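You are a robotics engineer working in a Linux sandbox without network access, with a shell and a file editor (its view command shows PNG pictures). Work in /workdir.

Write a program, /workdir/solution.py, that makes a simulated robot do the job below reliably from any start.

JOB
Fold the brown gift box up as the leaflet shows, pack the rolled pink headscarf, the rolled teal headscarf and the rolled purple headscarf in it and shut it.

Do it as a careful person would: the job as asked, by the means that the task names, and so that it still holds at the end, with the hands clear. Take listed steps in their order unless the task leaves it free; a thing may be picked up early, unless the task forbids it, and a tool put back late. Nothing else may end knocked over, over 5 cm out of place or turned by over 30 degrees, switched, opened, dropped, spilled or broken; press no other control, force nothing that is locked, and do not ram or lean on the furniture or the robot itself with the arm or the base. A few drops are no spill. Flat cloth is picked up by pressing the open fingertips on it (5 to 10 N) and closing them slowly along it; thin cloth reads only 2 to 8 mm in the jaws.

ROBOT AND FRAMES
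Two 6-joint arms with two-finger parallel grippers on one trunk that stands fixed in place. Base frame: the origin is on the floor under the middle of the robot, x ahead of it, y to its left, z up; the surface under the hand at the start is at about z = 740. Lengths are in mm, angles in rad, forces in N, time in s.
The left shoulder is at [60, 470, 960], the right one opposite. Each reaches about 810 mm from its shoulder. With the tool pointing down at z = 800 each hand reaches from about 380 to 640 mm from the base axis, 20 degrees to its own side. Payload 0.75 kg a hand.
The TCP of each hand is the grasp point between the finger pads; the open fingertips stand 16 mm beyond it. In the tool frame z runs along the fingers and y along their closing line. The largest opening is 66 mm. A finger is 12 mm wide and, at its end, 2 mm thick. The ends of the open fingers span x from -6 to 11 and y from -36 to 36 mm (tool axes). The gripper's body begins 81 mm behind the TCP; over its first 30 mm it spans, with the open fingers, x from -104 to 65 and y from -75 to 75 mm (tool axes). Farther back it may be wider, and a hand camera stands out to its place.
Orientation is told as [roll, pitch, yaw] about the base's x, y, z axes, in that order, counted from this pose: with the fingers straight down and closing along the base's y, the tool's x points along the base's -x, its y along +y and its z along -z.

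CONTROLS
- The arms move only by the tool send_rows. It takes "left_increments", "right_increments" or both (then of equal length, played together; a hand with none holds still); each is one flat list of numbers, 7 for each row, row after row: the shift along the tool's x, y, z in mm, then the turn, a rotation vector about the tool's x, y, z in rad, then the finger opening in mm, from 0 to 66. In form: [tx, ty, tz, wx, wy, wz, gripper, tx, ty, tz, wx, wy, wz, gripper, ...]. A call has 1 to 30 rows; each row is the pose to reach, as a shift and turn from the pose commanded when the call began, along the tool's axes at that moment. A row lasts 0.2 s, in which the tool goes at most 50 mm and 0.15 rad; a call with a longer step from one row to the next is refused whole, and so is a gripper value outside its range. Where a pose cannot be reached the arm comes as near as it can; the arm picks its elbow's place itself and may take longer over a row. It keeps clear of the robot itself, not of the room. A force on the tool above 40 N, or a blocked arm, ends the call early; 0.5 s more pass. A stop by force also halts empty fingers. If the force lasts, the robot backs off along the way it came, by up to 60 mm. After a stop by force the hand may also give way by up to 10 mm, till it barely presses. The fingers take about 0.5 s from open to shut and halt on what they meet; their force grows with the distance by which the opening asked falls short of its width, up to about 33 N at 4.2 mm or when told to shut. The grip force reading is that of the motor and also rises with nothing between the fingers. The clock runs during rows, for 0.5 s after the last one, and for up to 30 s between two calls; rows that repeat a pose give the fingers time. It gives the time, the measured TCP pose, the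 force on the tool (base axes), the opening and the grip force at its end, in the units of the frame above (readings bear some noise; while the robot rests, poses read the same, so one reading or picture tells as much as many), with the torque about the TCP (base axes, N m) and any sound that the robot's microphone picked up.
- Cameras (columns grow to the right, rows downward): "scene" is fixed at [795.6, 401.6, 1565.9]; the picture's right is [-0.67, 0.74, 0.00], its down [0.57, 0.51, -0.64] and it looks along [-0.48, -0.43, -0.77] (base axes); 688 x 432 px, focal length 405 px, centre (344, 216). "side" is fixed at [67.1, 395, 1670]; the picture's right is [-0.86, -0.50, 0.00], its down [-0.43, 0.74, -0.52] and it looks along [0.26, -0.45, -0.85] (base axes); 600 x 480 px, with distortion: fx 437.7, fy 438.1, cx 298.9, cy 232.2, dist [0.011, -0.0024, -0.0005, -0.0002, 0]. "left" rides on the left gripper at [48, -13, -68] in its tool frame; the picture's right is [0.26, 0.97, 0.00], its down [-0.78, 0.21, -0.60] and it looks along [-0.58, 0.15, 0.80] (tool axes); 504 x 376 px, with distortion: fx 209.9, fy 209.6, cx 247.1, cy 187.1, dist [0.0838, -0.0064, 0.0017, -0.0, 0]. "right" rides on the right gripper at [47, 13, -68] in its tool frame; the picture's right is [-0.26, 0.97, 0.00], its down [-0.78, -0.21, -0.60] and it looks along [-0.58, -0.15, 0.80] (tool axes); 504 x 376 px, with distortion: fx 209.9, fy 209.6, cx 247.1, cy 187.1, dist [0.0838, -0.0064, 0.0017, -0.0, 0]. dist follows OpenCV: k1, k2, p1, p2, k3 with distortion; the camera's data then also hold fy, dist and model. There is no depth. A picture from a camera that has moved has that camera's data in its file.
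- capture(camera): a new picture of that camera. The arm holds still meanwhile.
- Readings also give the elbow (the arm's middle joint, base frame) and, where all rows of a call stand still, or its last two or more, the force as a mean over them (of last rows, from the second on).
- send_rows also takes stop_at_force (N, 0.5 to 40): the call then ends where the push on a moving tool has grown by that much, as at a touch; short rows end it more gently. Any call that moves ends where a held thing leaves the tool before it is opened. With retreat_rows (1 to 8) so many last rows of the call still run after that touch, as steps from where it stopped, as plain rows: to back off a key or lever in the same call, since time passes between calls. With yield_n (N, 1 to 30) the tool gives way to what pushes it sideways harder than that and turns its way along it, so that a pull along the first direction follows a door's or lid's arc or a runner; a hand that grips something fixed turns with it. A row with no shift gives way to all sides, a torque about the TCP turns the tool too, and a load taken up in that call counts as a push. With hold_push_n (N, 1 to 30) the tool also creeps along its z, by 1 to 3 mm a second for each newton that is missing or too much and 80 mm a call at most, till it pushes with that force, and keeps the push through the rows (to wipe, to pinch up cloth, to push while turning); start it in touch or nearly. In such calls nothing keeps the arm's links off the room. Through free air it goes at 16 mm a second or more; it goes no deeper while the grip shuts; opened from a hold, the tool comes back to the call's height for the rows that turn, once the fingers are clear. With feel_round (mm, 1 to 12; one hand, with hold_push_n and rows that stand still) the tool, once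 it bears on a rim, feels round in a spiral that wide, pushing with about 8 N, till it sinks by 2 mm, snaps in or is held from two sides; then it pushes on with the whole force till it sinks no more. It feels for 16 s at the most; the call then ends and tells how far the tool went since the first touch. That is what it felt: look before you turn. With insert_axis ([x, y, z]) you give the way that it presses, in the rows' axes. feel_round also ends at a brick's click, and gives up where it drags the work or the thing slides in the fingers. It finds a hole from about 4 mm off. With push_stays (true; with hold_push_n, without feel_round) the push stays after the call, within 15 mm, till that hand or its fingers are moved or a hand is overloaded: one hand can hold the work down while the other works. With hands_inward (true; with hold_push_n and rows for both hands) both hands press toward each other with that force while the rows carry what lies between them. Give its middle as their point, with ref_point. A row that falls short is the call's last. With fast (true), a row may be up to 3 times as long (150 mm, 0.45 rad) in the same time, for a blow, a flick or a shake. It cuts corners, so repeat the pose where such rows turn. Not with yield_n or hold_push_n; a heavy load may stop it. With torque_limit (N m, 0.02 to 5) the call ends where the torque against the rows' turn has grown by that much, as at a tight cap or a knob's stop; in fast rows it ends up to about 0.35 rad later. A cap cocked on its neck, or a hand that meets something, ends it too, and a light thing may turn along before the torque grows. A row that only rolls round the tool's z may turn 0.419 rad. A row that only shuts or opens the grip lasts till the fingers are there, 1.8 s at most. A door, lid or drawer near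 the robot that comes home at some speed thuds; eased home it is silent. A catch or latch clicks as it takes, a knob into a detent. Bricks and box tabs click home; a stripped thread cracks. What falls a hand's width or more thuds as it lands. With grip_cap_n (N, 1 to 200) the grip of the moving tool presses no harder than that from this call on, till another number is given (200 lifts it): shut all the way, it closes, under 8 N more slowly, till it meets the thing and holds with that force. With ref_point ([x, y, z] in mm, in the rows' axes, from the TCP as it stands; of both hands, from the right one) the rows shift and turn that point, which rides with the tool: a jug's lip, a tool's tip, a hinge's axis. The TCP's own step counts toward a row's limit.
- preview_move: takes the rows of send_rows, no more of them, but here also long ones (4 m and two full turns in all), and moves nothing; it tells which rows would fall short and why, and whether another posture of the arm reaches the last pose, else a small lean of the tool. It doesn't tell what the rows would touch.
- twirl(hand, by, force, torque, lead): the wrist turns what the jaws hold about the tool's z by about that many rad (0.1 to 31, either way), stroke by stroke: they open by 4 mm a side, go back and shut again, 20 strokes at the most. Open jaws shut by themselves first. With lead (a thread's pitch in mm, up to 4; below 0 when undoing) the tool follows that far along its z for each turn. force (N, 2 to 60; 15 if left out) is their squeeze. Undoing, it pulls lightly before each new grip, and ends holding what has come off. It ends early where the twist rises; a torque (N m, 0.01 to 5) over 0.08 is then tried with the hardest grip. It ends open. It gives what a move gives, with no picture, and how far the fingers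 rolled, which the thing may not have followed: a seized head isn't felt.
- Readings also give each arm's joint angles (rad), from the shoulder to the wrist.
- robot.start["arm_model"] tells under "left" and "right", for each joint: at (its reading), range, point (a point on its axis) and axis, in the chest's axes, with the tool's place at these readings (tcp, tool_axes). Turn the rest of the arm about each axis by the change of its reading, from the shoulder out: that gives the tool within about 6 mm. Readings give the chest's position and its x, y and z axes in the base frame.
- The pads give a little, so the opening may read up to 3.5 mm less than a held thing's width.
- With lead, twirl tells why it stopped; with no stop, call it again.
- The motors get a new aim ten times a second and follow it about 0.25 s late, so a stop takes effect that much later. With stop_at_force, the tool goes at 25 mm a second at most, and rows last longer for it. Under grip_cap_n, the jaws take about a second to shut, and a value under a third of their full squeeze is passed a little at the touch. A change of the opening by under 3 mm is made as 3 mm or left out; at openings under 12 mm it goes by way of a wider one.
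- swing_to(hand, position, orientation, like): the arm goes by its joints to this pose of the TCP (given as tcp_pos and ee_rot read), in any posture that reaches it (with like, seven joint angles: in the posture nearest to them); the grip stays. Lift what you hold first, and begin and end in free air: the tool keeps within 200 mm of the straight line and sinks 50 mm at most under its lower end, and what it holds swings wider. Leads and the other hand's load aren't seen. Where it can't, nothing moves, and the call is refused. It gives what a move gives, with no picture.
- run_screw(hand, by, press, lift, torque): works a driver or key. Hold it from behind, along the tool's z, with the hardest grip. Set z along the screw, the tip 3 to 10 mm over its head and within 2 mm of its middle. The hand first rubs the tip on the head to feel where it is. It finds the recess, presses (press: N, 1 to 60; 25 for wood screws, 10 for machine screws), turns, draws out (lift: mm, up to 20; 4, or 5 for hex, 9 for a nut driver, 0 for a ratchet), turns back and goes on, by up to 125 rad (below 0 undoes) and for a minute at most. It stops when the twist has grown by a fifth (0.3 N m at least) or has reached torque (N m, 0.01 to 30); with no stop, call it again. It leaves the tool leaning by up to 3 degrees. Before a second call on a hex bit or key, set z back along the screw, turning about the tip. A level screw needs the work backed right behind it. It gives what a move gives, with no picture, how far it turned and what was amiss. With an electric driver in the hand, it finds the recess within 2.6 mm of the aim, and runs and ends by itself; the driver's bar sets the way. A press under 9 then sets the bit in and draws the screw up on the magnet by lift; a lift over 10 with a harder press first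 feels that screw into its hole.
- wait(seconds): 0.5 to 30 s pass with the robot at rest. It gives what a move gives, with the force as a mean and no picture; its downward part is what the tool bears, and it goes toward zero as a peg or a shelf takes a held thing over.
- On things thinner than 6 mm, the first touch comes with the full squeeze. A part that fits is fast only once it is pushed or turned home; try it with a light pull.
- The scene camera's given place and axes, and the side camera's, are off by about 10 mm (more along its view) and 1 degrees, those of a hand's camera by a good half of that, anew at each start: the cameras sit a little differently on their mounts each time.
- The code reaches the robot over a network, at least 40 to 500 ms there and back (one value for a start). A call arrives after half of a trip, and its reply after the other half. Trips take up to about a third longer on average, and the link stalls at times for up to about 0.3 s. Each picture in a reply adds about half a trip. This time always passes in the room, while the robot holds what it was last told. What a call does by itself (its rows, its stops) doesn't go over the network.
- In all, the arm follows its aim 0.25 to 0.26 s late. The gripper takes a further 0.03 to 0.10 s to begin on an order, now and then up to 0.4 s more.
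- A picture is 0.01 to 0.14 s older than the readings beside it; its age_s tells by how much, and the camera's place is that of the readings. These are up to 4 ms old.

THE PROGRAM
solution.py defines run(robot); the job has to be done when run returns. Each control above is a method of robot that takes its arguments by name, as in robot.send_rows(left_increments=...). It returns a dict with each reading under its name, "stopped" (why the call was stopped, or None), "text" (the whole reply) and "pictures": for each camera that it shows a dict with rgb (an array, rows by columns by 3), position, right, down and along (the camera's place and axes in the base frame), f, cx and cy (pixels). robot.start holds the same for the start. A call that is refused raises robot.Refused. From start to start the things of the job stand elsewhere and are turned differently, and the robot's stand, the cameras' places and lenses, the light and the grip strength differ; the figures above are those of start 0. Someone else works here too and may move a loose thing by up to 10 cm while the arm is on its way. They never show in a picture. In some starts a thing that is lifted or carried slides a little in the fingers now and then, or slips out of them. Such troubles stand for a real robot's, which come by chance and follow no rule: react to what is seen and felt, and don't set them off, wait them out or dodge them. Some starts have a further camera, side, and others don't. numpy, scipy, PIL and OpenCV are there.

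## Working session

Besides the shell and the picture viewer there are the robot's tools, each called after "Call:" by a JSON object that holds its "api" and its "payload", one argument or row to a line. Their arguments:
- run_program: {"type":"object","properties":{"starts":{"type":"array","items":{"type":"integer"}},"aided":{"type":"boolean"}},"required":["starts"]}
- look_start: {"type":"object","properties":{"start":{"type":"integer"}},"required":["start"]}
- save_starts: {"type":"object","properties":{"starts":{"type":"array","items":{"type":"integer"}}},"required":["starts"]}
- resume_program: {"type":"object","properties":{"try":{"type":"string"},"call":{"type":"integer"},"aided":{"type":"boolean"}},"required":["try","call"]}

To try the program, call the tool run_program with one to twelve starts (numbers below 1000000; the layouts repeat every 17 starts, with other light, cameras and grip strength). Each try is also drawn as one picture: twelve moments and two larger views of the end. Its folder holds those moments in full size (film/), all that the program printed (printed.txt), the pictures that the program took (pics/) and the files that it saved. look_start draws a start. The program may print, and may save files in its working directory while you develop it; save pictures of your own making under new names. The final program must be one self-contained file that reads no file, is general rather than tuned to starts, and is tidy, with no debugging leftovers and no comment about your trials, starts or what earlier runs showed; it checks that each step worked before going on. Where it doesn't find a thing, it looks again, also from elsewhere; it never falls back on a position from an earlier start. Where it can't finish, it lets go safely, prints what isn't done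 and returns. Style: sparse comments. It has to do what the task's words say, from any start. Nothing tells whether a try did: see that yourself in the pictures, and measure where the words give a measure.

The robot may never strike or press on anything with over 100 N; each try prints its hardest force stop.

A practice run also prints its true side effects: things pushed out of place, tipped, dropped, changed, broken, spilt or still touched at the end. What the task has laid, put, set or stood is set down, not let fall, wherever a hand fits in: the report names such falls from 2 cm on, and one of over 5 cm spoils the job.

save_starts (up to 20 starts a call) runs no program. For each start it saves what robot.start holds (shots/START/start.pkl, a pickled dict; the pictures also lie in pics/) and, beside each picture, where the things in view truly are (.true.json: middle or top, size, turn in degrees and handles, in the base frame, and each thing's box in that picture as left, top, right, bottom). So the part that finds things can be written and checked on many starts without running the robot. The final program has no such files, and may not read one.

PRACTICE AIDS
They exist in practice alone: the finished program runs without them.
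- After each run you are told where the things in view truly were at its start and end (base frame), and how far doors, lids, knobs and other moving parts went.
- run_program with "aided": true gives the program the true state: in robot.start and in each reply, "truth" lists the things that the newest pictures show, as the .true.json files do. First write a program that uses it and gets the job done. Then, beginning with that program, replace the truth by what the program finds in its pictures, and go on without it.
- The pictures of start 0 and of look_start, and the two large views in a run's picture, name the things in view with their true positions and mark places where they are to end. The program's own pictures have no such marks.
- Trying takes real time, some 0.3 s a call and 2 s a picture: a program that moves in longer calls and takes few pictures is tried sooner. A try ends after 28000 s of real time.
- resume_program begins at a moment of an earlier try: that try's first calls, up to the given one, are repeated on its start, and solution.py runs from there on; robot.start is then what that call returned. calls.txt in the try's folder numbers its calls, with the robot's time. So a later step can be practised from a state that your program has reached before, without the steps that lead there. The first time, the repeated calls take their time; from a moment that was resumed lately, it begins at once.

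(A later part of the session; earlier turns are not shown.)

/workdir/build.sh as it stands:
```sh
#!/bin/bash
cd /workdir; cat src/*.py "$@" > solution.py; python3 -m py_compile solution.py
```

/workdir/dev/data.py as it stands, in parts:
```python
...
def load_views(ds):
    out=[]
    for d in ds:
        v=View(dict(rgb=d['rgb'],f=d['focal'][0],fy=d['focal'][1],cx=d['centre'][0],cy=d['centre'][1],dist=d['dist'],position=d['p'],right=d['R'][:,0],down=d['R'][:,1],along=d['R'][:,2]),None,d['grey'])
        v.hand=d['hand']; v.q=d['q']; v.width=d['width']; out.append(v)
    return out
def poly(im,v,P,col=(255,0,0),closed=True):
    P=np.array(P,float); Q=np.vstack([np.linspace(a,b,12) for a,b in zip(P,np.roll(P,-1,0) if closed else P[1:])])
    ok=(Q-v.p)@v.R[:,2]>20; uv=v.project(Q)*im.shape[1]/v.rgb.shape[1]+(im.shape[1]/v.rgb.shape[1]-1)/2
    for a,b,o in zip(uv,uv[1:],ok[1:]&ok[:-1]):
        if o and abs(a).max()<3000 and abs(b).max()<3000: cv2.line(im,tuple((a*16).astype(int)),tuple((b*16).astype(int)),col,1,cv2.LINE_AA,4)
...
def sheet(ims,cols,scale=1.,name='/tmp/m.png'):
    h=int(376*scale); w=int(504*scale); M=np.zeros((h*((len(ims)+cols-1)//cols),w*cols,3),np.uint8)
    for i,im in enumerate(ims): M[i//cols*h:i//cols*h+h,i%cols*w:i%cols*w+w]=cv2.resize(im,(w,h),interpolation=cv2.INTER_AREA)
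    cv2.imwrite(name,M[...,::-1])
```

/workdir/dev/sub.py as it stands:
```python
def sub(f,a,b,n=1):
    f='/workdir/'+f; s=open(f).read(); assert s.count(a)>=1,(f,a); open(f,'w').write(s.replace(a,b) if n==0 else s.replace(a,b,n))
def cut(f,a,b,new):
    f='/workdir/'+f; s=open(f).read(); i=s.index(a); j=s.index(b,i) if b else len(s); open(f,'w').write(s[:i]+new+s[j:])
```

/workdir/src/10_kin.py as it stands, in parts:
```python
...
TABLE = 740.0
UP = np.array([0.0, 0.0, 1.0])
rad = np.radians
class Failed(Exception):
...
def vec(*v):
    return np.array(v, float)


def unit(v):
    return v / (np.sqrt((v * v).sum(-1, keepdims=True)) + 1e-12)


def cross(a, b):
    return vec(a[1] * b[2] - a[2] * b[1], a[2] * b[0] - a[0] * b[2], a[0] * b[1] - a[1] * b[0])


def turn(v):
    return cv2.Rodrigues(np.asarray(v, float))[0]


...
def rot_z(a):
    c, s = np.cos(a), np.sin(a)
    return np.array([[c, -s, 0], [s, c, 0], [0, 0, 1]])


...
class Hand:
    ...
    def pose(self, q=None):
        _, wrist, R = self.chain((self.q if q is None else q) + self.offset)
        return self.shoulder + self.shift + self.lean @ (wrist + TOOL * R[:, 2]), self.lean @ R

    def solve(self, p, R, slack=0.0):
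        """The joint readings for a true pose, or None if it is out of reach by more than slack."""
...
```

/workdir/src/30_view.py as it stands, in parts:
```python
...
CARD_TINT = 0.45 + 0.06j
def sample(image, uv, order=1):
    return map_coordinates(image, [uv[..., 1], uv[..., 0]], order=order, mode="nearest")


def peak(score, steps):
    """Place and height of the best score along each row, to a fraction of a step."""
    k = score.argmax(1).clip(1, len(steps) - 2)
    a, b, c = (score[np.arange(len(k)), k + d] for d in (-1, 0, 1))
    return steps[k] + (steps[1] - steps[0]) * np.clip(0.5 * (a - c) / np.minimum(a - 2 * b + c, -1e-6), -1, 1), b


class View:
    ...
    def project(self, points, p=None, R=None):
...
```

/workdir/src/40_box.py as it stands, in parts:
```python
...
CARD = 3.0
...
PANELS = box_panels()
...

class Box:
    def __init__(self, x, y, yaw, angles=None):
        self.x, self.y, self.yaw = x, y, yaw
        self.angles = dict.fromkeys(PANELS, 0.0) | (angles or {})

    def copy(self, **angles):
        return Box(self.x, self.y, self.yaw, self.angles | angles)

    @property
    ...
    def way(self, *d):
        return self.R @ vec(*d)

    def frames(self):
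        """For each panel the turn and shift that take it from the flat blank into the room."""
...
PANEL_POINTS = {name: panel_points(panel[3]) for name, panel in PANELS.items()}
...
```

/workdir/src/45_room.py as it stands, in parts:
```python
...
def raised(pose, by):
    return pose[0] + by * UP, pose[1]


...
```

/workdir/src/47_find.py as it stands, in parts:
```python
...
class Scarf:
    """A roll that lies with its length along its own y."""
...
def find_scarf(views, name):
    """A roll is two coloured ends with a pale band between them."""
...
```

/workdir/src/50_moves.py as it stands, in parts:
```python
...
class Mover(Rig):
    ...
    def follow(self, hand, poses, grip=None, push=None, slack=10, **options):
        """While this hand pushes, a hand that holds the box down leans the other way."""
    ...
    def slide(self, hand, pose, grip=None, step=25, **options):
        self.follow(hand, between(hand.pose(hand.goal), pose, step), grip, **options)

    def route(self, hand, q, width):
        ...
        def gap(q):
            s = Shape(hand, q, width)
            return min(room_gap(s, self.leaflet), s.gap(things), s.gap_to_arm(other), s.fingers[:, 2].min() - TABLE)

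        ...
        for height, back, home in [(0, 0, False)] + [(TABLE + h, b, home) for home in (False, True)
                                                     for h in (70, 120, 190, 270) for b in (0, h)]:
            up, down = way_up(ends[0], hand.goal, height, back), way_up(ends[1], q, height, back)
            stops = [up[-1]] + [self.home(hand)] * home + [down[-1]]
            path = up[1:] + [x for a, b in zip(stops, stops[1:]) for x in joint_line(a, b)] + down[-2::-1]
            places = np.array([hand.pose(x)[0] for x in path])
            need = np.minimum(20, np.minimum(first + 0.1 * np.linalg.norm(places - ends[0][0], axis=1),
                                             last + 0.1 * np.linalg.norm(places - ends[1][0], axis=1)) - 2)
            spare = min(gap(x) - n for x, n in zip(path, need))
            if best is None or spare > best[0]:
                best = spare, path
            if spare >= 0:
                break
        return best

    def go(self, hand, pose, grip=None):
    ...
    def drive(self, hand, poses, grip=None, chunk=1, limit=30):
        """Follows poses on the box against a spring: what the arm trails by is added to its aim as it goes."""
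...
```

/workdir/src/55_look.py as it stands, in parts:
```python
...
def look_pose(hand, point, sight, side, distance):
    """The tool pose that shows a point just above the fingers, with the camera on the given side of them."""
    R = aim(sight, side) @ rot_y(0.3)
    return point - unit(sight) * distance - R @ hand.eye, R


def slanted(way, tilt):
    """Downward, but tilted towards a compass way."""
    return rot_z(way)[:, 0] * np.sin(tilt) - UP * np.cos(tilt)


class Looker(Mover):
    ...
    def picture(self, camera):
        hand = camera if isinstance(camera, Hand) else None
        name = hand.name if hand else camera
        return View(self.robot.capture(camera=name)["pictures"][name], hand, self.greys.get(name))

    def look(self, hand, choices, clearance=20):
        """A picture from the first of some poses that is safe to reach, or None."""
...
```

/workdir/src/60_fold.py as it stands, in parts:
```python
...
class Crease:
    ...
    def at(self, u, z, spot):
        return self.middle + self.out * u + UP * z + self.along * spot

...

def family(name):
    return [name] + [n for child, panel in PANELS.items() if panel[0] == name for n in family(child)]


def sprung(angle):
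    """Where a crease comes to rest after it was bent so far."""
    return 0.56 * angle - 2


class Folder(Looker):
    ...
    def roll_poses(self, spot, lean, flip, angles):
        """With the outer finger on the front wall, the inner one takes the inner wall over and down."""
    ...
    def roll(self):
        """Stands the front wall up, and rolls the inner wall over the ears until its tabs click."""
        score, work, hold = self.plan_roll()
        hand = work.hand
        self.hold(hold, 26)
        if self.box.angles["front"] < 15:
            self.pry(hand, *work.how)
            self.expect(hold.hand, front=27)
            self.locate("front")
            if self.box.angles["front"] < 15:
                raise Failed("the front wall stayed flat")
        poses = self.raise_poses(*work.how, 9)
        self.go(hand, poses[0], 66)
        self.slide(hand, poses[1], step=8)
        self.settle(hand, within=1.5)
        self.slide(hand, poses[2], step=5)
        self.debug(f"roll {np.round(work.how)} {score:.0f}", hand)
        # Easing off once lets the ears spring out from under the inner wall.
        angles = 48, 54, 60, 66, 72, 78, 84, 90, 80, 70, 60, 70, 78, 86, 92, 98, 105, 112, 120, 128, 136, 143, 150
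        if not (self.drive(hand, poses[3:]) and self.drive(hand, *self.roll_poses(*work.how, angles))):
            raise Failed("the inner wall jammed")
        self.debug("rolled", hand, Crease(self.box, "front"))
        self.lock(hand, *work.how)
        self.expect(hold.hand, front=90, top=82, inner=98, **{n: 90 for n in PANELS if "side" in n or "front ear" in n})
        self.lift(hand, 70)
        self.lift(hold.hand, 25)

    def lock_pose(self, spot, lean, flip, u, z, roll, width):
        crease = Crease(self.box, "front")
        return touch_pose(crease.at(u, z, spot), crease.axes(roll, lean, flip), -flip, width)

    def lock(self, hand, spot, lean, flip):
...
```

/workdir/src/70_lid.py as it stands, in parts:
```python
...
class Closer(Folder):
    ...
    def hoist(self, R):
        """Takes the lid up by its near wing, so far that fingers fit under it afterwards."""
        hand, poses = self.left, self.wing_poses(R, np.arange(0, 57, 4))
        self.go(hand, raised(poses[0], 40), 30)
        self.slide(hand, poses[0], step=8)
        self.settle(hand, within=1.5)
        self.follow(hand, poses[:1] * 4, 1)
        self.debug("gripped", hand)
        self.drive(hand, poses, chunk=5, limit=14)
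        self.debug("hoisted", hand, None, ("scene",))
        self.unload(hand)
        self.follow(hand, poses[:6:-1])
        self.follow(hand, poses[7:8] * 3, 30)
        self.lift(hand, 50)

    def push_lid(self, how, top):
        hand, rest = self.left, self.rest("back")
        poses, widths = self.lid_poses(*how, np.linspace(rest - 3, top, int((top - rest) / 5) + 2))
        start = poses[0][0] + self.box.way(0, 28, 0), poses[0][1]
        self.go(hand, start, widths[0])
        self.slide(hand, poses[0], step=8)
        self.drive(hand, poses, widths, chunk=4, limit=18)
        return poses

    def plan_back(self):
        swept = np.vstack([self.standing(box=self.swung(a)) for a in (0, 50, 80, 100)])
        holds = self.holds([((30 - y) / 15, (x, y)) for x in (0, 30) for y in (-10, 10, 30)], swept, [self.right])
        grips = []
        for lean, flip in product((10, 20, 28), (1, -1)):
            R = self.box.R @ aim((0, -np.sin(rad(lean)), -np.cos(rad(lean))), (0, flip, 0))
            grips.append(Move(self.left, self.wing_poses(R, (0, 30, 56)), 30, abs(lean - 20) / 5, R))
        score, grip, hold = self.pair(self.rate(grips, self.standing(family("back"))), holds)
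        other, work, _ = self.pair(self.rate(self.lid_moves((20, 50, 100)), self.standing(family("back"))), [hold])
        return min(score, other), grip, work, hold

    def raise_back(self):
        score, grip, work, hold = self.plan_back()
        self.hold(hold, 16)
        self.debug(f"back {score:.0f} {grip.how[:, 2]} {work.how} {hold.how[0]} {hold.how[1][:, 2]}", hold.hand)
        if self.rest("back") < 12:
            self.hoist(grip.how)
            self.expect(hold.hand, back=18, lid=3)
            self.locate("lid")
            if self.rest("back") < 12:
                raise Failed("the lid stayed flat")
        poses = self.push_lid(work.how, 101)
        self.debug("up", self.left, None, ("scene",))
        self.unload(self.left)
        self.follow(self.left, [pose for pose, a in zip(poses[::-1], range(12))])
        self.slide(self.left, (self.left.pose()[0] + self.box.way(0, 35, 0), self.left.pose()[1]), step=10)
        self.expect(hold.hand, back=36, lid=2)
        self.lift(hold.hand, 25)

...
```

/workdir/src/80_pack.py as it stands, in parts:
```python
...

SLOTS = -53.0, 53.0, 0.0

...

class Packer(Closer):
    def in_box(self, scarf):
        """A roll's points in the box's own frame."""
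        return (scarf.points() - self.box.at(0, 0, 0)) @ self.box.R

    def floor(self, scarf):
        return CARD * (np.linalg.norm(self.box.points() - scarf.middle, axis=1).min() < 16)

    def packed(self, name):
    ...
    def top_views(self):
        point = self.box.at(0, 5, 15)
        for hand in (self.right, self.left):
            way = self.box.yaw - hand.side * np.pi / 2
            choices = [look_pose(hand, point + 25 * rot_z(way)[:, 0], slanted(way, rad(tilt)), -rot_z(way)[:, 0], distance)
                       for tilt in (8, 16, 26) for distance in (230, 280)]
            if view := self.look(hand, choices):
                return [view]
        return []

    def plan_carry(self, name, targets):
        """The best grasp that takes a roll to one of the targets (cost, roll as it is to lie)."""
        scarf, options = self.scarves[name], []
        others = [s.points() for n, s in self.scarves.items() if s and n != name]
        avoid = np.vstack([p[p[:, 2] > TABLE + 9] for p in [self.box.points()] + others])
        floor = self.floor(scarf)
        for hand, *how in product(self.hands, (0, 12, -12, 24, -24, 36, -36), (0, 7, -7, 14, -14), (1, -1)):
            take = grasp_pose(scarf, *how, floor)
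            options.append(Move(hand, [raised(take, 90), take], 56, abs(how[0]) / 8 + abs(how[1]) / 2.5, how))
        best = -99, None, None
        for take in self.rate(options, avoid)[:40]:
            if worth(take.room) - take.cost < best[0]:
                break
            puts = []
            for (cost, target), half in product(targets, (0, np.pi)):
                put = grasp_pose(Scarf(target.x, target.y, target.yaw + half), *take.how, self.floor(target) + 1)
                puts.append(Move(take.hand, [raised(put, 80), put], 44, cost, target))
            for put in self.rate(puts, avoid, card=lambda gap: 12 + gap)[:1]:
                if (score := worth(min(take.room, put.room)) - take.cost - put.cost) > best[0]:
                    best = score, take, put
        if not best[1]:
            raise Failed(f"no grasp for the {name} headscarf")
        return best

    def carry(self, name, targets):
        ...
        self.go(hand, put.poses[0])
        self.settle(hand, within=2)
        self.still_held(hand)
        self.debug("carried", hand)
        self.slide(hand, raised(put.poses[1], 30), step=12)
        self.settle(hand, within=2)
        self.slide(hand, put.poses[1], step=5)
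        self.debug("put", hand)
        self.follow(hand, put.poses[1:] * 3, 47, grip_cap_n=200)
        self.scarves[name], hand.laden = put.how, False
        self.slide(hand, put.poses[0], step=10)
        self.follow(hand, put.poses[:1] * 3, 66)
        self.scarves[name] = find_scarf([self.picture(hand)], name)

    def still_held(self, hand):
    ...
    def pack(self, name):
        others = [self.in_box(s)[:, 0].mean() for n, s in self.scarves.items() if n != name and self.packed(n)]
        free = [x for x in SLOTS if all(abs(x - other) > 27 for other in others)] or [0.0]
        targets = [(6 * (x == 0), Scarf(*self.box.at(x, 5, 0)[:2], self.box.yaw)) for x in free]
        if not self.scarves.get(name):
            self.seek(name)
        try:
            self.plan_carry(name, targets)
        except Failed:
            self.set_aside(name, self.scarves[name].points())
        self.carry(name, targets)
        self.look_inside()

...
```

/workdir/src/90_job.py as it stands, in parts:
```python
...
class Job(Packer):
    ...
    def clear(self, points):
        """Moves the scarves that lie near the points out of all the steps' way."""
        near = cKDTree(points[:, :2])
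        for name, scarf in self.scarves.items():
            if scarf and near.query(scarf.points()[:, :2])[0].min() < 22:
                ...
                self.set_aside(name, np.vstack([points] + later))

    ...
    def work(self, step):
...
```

```bash
cd /workdir && python3 - <<'E'
import sys; sys.path.insert(0,'dev')
from sub import *
sub('src/50_moves.py','''            spare = min(gap(x) - n for x, n in zip(path, need))
            if best is None or spare > best[0]:
                best = spare, path
            if spare >= 0:
                break
        return best
''','''            gaps = np.array([gap(x) for x in path])
            if best is None or (gaps - need).min() > best[0]:
                best = (gaps - need).min(), path, places, gaps
            if best[0] >= 0:
                break
        # The arm cuts corners by about half a step, so steps are short where room is scarce.
        spare, path, places, gaps = best
        steps = np.linalg.norm(np.diff(np.vstack([ends[0][0], places]), axis=0), axis=1)
        parts = np.ceil(steps / np.maximum(10, 1.2 * np.minimum(gaps, np.r_[first, gaps[:-1]])) + 1e-6).astype(int)
        return spare, [x for a, b, n in zip([hand.goal] + path, path, parts) for x in np.linspace(a, b, n + 1)[1:]]
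''')
sub('src/70_lid.py','self.box.way(0, 28, 0), poses[0][1]','self.box.way(0, 46, 0), poses[0][1]')
sub('src/70_lid.py','np.arange(0, 57, 4)','np.arange(0, 65, 4)')
sub('src/70_lid.py','(0, 30, 56)','(0, 30, 64)')
sub('src/70_lid.py','back=18, lid=3','back=21, lid=3')
sub('src/80_pack.py','SLOTS = -53.0, 53.0, 0.0','SLOTS = -51.0, 51.0, 0.0')
sub('src/80_pack.py','self.box.at(x, 5, 0)','self.box.at(x, 4, 0)')
sub('src/80_pack.py','''class Packer(Closer):''','''def hover(pose):
    """Over a grasp, where the hand camera has the whole roll in view."""
    return pose[0] + 105 * UP + 20 * pose[1][:, 0] - 35 * pose[1][:, 2] * (1, 1, 0), pose[1]


class Packer(Closer):''')
sub('src/80_pack.py','[raised(take, 90), take], 56','[hover(take), take], 56')
sub('src/80_pack.py','''look_pose(hand, point + 25 * rot_z(way)[:, 0], slanted(way, rad(tilt)), -rot_z(way)[:, 0], distance)
                       for tilt in (8, 16, 26) for distance in (230, 280)]''','''look_pose(hand, point, slanted(way, rad(tilt)), -rot_z(way)[:, 0], distance)
                       for tilt in (8, 16, 26) for distance in (260, 300)]''')
sub('src/80_pack.py','''        self.slide(hand, put.poses[0], step=10)
        self.follow(hand, put.poses[:1] * 3, 66)
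        self.scarves[name] = find_scarf([self.picture(hand)], name)
''','''        self.slide(hand, put.poses[0], step=10)
        self.scarves[name] = find_scarf([v for v in [self.look(hand, [hover(put.poses[1])], 8)] if v], name)
''')
sub('src/80_pack.py','put.poses[1:] * 3, 47,','put.poses[1:] * 3, 46.5,')
cut('src/60_fold.py','        # Easing off once','        self.debug("rolled"','''        self.drive(hand, poses[3:])
        self.drive(hand, *self.roll_poses(*work.how, range(48, 91, 6)))
        # Easing off lets the ears spring out from under the inner wall.
        angles = 80, 70, 60, 70, 78, 86, 92, 98, 105, 112, 120, 128, 136, 143, 150
        for _ in range(3):
            if self.drive(hand, *self.roll_poses(*work.how, angles), limit=27):
                break
            hand.load = np.zeros(6)
            self.debug("jam", hand)
        else:
            raise Failed("the inner wall jammed")
''')
E
./build.sh; ls runs/04[5-7]*/loc*.pkl | wc -l
cat > dev/loc.py <<'E'
import sys; sys.path.insert(0,'/workdir/dev')
from data import *
def load(f):
    name,vs,prior,box,T,sc=pickle.load(open(f,'rb'))
    return name,load_views(vs),Box(**prior),Box(**box),T,{k:v and Scarf(**v) for k,v in sc.items()}
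def draw(v,boxes,scale=1):
    im=cv2.resize(v.rgb,None,fx=scale,fy=scale,interpolation=cv2.INTER_CUBIC).copy()
    for box,col in boxes:
        for n,(R,t) in box.frames().items(): poly(im,v,np.array([(x,y,1.5) for x,y in PANELS[n][3]])@R.T+t,col)
    return im
if __name__=='__main__':
    ims=[]
    for f in sys.argv[1:]:
        name,vs,prior,box,T,sc=load('/workdir/runs/'+f); own=[v for v in vs if v.hand]
        ims+=[v.rgb for v in own]+[np.zeros((376,504,3),np.uint8)]*(3-len(own))
    sheet(ims,3,0.8)
E
python3 dev/loc.py 045_start4/loc0124.pkl 045_start4/loc0154.pkl 046_start4/loc0457.pkl 046_start4/loc0523.pkl
```

```text
76
```

View /tmp/m.png

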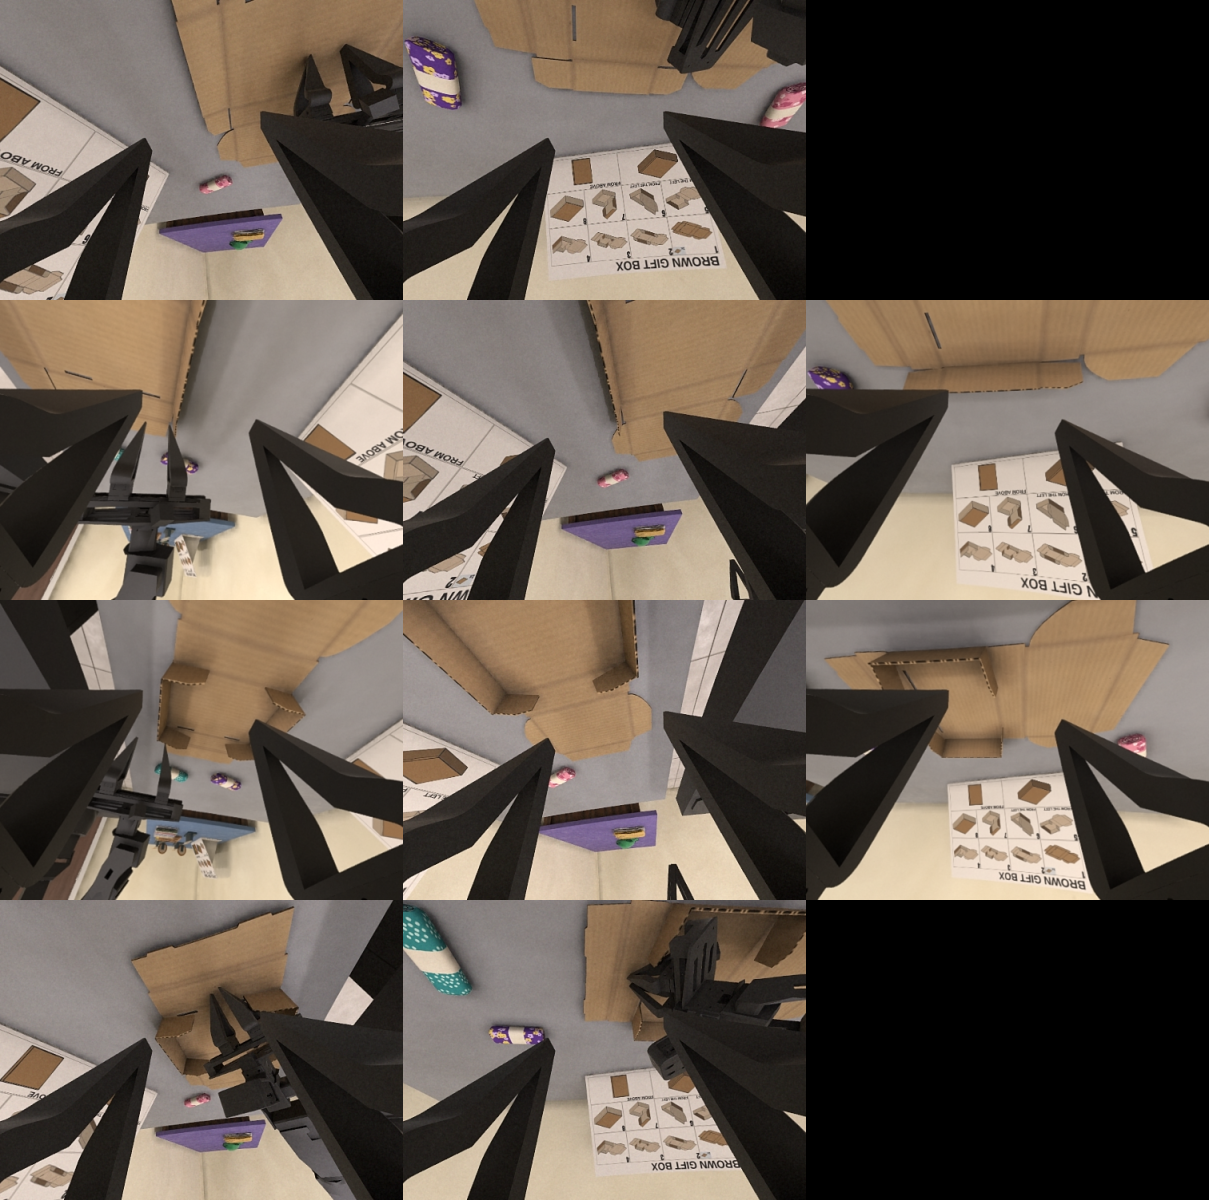

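```bash
cd /workdir && cat > src/48_fit.py <<'E'


# ---------------------------------------------------------------- the half-folded box in pictures

def edge_points(outline, step=6):
    """Points all round a panel, and the way its edge runs at each."""
    corners = np.array([(x, y, CARD / 2) for x, y in outline])
    sides = [(a, b, int(np.linalg.norm(b - a) / step) + 1) for a, b in zip(corners, np.roll(corners, -1, 0))]
    return np.array([(a + (b - a) * (i + 0.5) / n, unit(b - a)) for a, b, n in sides for i in range(n)])


def fences(outline):
    """A panel as seven half-planes."""
    corners = np.array(outline)
    normals = unit(np.roll(corners, -1, 0) - corners)[:, ::-1] * (1, -1)
    normals *= np.sign(((corners - corners.mean(0)) * normals).sum(1))[:, None]
    return np.resize(np.c_[normals, (normals * corners).sum(1)], (7, 3))


PANEL_EDGES = [edge_points(panel[3]) for panel in PANELS.values()]
EDGE_POINTS, EDGE_WAYS = np.vstack(PANEL_EDGES).transpose(1, 0, 2)
EDGE_OWNERS = np.repeat(np.arange(len(PANELS)), [len(e) for e in PANEL_EDGES])
FENCES = np.array([fences(panel[3]) for panel in PANELS.values()])


def stacked(box):
    return [np.array(part) for part in zip(*box.frames().values())]


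def placed(F, t, owners, points):
    return np.einsum("nij,nj->ni", F[owners], points) + t[owners]


def first_hit(F, t, eye, points):
    """How far from the eye the ray through each point first meets card."""
    start, rays = np.einsum("pji,pj->pi", F, eye - t)[:, None], unit(points - eye) @ F
    depth = (CARD / 2 - start[..., 2]) / (rays[..., 2] + 1e-9)
    where = start[..., :2] + depth[..., None] * rays[..., :2]
    inside = (where @ FENCES[..., :2].transpose(0, 2, 1) < FENCES[:, None, :, 2] + 0.5).all(2)
    return np.where(inside & (depth > 0), depth, np.inf).min(0)


class Sight:
    """One picture of the box, to compare guesses of its place and folds with."""

    def __init__(self, view):
        self.view, self.shade = view, np.log(view.light + 10)
        card = view.card()
        self.card = np.clip(view.tint.real / CARD_TINT.real, 0, 1)
        known = (view.hidden == 0) & ((card > 0) | (np.abs(view.tint) < 0.15))
        self.votes = cv2.resize(((2 * card - 1) * known).astype(np.float32), None, fx=0.25, fy=0.25, interpolation=cv2.INTER_AREA)

    def cover(self, points):
        """How much more card than table a guess covers, given its edge points."""
        uv = np.clip(np.round(self.view.project(points) - 1.5), -9000, 9000).astype(np.int32)
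        mask = np.zeros(self.votes.shape, np.uint8)
        for outline in np.split(uv, np.cumsum([len(e) for e in PANEL_EDGES[:-1]])):
            cv2.fillPoly(mask, [outline], 1, shift=2)
        return float((self.votes * mask).sum())

    def edges(self, F, t, chosen, reach):
        """The edges in sight: panel, place on it, normal in the picture, and where and how plainly each is seen."""
        view, owners = self.view, EDGE_OWNERS[chosen]
        P, way = placed(F, t, owners, EDGE_POINTS[chosen]), placed(F, 0 * t, owners, EDGE_WAYS[chosen])
        across, own = unit(np.cross(P - view.p, way)), np.linalg.norm(P - view.p, axis=1)
        here, a, b = first_hit(F, t, view.p, np.vstack([P, P + 2.5 * across, P - 2.5 * across])).reshape(3, -1)
        across[a < b] *= -1
        P = P + across * CARD / 2 * np.abs((across * F[owners, :, 2]).sum(1, keepdims=True))
        uv = view.project(P)
        run = view.project(P + way) - uv
        n = unit(run)[:, ::-1] * (1, -1)
        n *= np.sign(((view.project(P + across) - uv) * n).sum(1))[:, None]
        ok = (here > own - 4) & (np.maximum(a, b) > own + 8) & view.clear(uv + 2 * n) & view.clear(uv - 2 * n)
        owners, P, uv, n, free = owners[ok], P[ok], uv[ok], n[ok], np.isinf(np.maximum(a, b))[ok]
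        steps = np.arange(-reach - 0.5, reach + 0.6, 0.5)
        line = uv[:, None] + steps[:, None] * n[:, None]
        drop = lambda image, by: sample(image, line - by * n[:, None]) - sample(image, line + by * n[:, None])
        strength = np.where(free[:, None], drop(self.card, 1.5) / 0.6, np.abs(drop(self.shade, 1)) / 0.2)
        off, height = peak(strength * view.clear(line), steps)
        local = np.einsum("nji,nj->ni", F[owners], P - t[owners])
        weight = np.clip(np.linalg.norm(run[ok], axis=1), 0, 1) * np.where(free, 1, 0.6)
        return owners, local, n, uv + off[:, None] * n, np.clip(height, 0, 1), weight

    def score(self, box, names=()):
        F, t = stacked(box)
        score = self.cover(placed(F, t, EDGE_OWNERS, EDGE_POINTS))
        if names:
            *_, height, weight = self.edges(F, t, np.isin(EDGE_OWNERS, [list(PANELS).index(n) for n in names]), 1)
            score += 4 * weight @ (height - 0.4)
        return score


def find_place(sights, box, span):
    """The place within span of a guess in which the box covers most card."""
    F, t = stacked(Box(0, 0, 0, box.angles))
    points, place = placed(F, t, EDGE_OWNERS, EDGE_POINTS), vec(box.x, box.y, box.yaw)
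    score = lambda p: sum(s.cover(points @ rot_z(p[2]).T + (p[0], p[1], 0)) for s in sights)
    steps = np.array(list(product((0, -1, 1), repeat=3))) / (1, 1, 160)
    while span > 1:
        best = max(place + span * steps, key=score)
        span, place = span / (2 if (best == place).all() else 1), best
    return Box(*place, box.angles)


def find_fold(sights, box, name, expected):
    """Tries one crease at all its angles."""
    names = family(name)
    length = np.abs((np.vstack([PANEL_POINTS[n] for n in names])[:, :2] - PANELS[name][1]) @ PANELS[name][2]).max()

    def score(angle):
        guess = box.copy(**{name: angle})
        sunk = TABLE - 4 - guess.points(names)[:, 2].min()
        return sum(s.score(guess, names) for s in sights) - 0.15 * abs(angle - expected) - 20 * max(sunk, 0)

    least = -60 if "ear" in name else -12 if name == "lid" else 0
    step = np.degrees(3 / min(length, 70))
    return box.copy(**{name: max([box.angles[name], *np.arange(least, 93 if name in ("back", "front") else 112, step)], key=score)})


def trim_box(sights, box, reaches=(5, 3, 2)):
    """Fits place and folds to the edges; each camera may be turned a little."""
    names = list(PANELS)[1:]
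    spread = np.r_[8, 8, 0.08, [0.3 if abs(box.angles[n]) < 2 else 4 for n in names], [0.003] * 3 * len(sights)]
    moved = lambda x: Box(box.x + x[0], box.y + x[1], box.yaw + x[2], {n: box.angles[n] + a for n, a in zip(names, x[3:])})
    x = np.zeros(len(spread))
    for reach in reaches:
        seen = [s.edges(*stacked(moved(x)), slice(None), reach) for s in sights]
        weight = np.concatenate([0.3 * weight * (height > 0.45) for *_, height, weight in seen])

        def error(x):
            F, t = stacked(moved(x))
            return np.concatenate([((s.view.project(placed(F, t, owners, local), R=turn(r) @ s.view.R) - uv) * n).sum(1)
                                   for s, (owners, local, n, uv, *_), r in zip(sights, seen, x[3 + len(names):].reshape(-1, 3))])

        off = error(x)
        J, change = np.stack([(error(x + e) - off) * 100 for e in np.diag(spread / 100)], 1), np.zeros(len(x))
        for _ in range(8):
            w = weight / (1 + ((off + J @ change) / (reach / 3)) ** 2)
            change = -np.linalg.solve((J.T * w) @ J + np.eye(len(x)), (J.T * w) @ off + x / spread)
        x = x + change * spread
    return moved(x), w.sum() / max(sum(0.3 * s[-1].sum() for s in seen), 10)


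def find_box(views, guesses, names):
    """The box as the pictures show it, and the share of its edges that they bear out."""
    sights, found = [Sight(v) for v in views], []
    for guess in guesses:
        box, share = trim_box(sights, find_place(sights, guess, 8))
        for name in names:
            box = find_fold(sights, box, name, guess.angles[name])
        box, share = trim_box(sights, box)
        found.append((sum(s.score(box, PANELS) for s in sights), box, share))
    return max(found, key=lambda f: f[0])[1:]
E
python3 - <<'E'
import sys; sys.path.insert(0,'/workdir/dev')
from sub import *
cut('src/60_fold.py','def family(name)','def sprung','')
sub('src/40_box.py','class Box:','''def family(name):
    return [name] + [n for child, panel in PANELS.items() if panel[0] == name for n in family(child)]


class Box:''')
E
./build.sh; cat > dev/fit.py <<'E'
from loc import *
import multiprocessing as mp, os
FAM={'base':[],'lid':family('back')}
def one(f):
    name,vs,prior,box,T,sc=load(f); vs=[v for v in vs if v.hand]; t=time.time()
    got,share=find_box(vs,[prior],FAM.get(name,family(name)))
    d=vec(got.x-box.x,got.y-box.y,57.3*(got.yaw-box.yaw))
    off={k:(round(prior.angles[k]),round(got.angles[k]),round(a)) for k,a in box.angles.items() if abs(a-got.angles[k])>4}
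    return f"{f[-22:-4].replace('start','').replace('/loc',' ')} {name} {d} {share:.2f} {got.angles[name]:.0f}/{box.angles[name]:.0f} {off or ''}",d,share,time.time()-t,bool(off)
if __name__=='__main__':
    fs=sorted(f for a in sys.argv[2:] for f in glob.glob(f'/workdir/runs/{a}/loc*.pkl'))
    with mp.Pool() as P: R=P.map(one,fs,1)
    for r in R:
        if sys.argv[1]=='all' or r[4] or abs(r[1]).max()>2.2: print(r[0])
    D=np.array([r[1] for r in R]); print(len(R),'median',np.median(D,0),'mad',np.median(abs(D-np.median(D,0)),0),'share %.2f %.2f'%(min(r[2] for r in R),np.median([r[2] for r in R])),'t %.1f'%np.mean([r[3] for r in R]))
E
python3 dev/fit.py all '046_*' '047_*'
```

```text
046_4 0350 front ear+ [ 0.8 -1.  -0. ] 0.72 88/87 
046_4 0386 back ear+ [0.2 0.4 0. ] 0.78 81/82 
046_4 0420 front ear- [ 0.6 -0.1 -0.1] 0.70 81/80 
046_4 0457 back ear- [0.6 0.3 0. ] 0.76 80/80 
046_4 0523 top [ 1.1  0.  -0.1] 0.62 10/11 
046_4 0551 top [ 0.5 -0.4 -0.1] 0.72 55/52 
046_4 0572 front [ 0.8 -0.2 -0.2] 0.65 25/24 {'front ear-': (64, 63, 76)}
046_4 0637 front [ 1.  18.5 -0.3] 0.30 34/51 {'front': (24, 34, 51), 'top': (52, 58, 53), 'inner': (1, 1, 9), 'front ear+': (86, 93, 87), 'side-': (72, 73, 80), 'front ear-': (76, 76, 80)}
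046_4 0719 front [ 0.7  1.  -0.1] 0.70 88/90 {'top': (82, 41, 80), 'inner': (98, 40, 99)}
046_4 0741 wing+ [ 1.4 -0.3  0. ] 0.71 17/17 
046_4 0770 wing+ [ 1.1 -0.  -0.1] 0.69 91/90 
046_4 0802 base [-0.4  0.3  0. ] 0.70 0/0 
046_4 0822 wing- [ 0.5 -0.2  0. ] 0.77 29/30 
046_4 0852 wing- [ 0.1  0.6 -0.1] 0.77 91/95 {'wing-': (97, 91, 95)}
046_4 0869 flap [ 0.1 -0.6 -0.1] 0.81 29/30 
046_4 0893 flap [ 0.1  0.2 -0.1] 0.71 46/45 
046_4 0919 lid [-0.1 -0.6 -0.2] 0.82 -1/3 
046_4 0943 lid [ 0.3 25.3 -0.2] 0.24 -11/-3 {'lid': (2, -11, -3), 'flap': (45, 86, 34), 'wing+': (90, 82, 90), 'wing-': (95, 86, 92)}
046_4 0971 lid [-0.5 -0.  -0.3] 0.79 1/3 
046_4 0995 lid [1.1 0.  0.3] 0.74 2/0 {'back ear-': (80, 80, 84)}
046_4 1098 base [0.7 0.  0.2] 0.67 0/0 
046_4 1160 base [0.1 0.2 0. ] 0.70 0/0 
046_4 1198 base [-0.1  0.2  0.1] 0.70 0/0 
046_4 1237 base [ 1.   0.5 -0.1] 0.68 0/0 
046_4 1275 base [1.  0.2 0.2] 0.66 0/0 
046_4 1289 lid [ 0.5 -0.4  0.3] 0.74 0/0 
046_4 1302 lid [0.2 0.2 0.3] 0.75 0/0 
046_4 1315 lid [0.6 0.5 0.3] 0.74 0/0 
046_4 1328 lid [ 0.4 -0.2  0.2] 0.74 0/0 
046_4 1341 lid [0.2 0.1 0.3] 0.73 0/0 
047_4 1336 lid [-1.   0.1 -0.1] 0.58 87/94 {'lid': (91, 87, 94), 'flap': (88, 103, 86), 'back ear+': (84, 84, 90), 'wing+': (90, 65, 89), 'back ear-': (84, 83, 90), 'wing-': (90, 66, 90)}
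31 median [ 0.5  0.1 -0. ] mad [0.4 0.2 0.1] share 0.24 0.71 t 0.6
```

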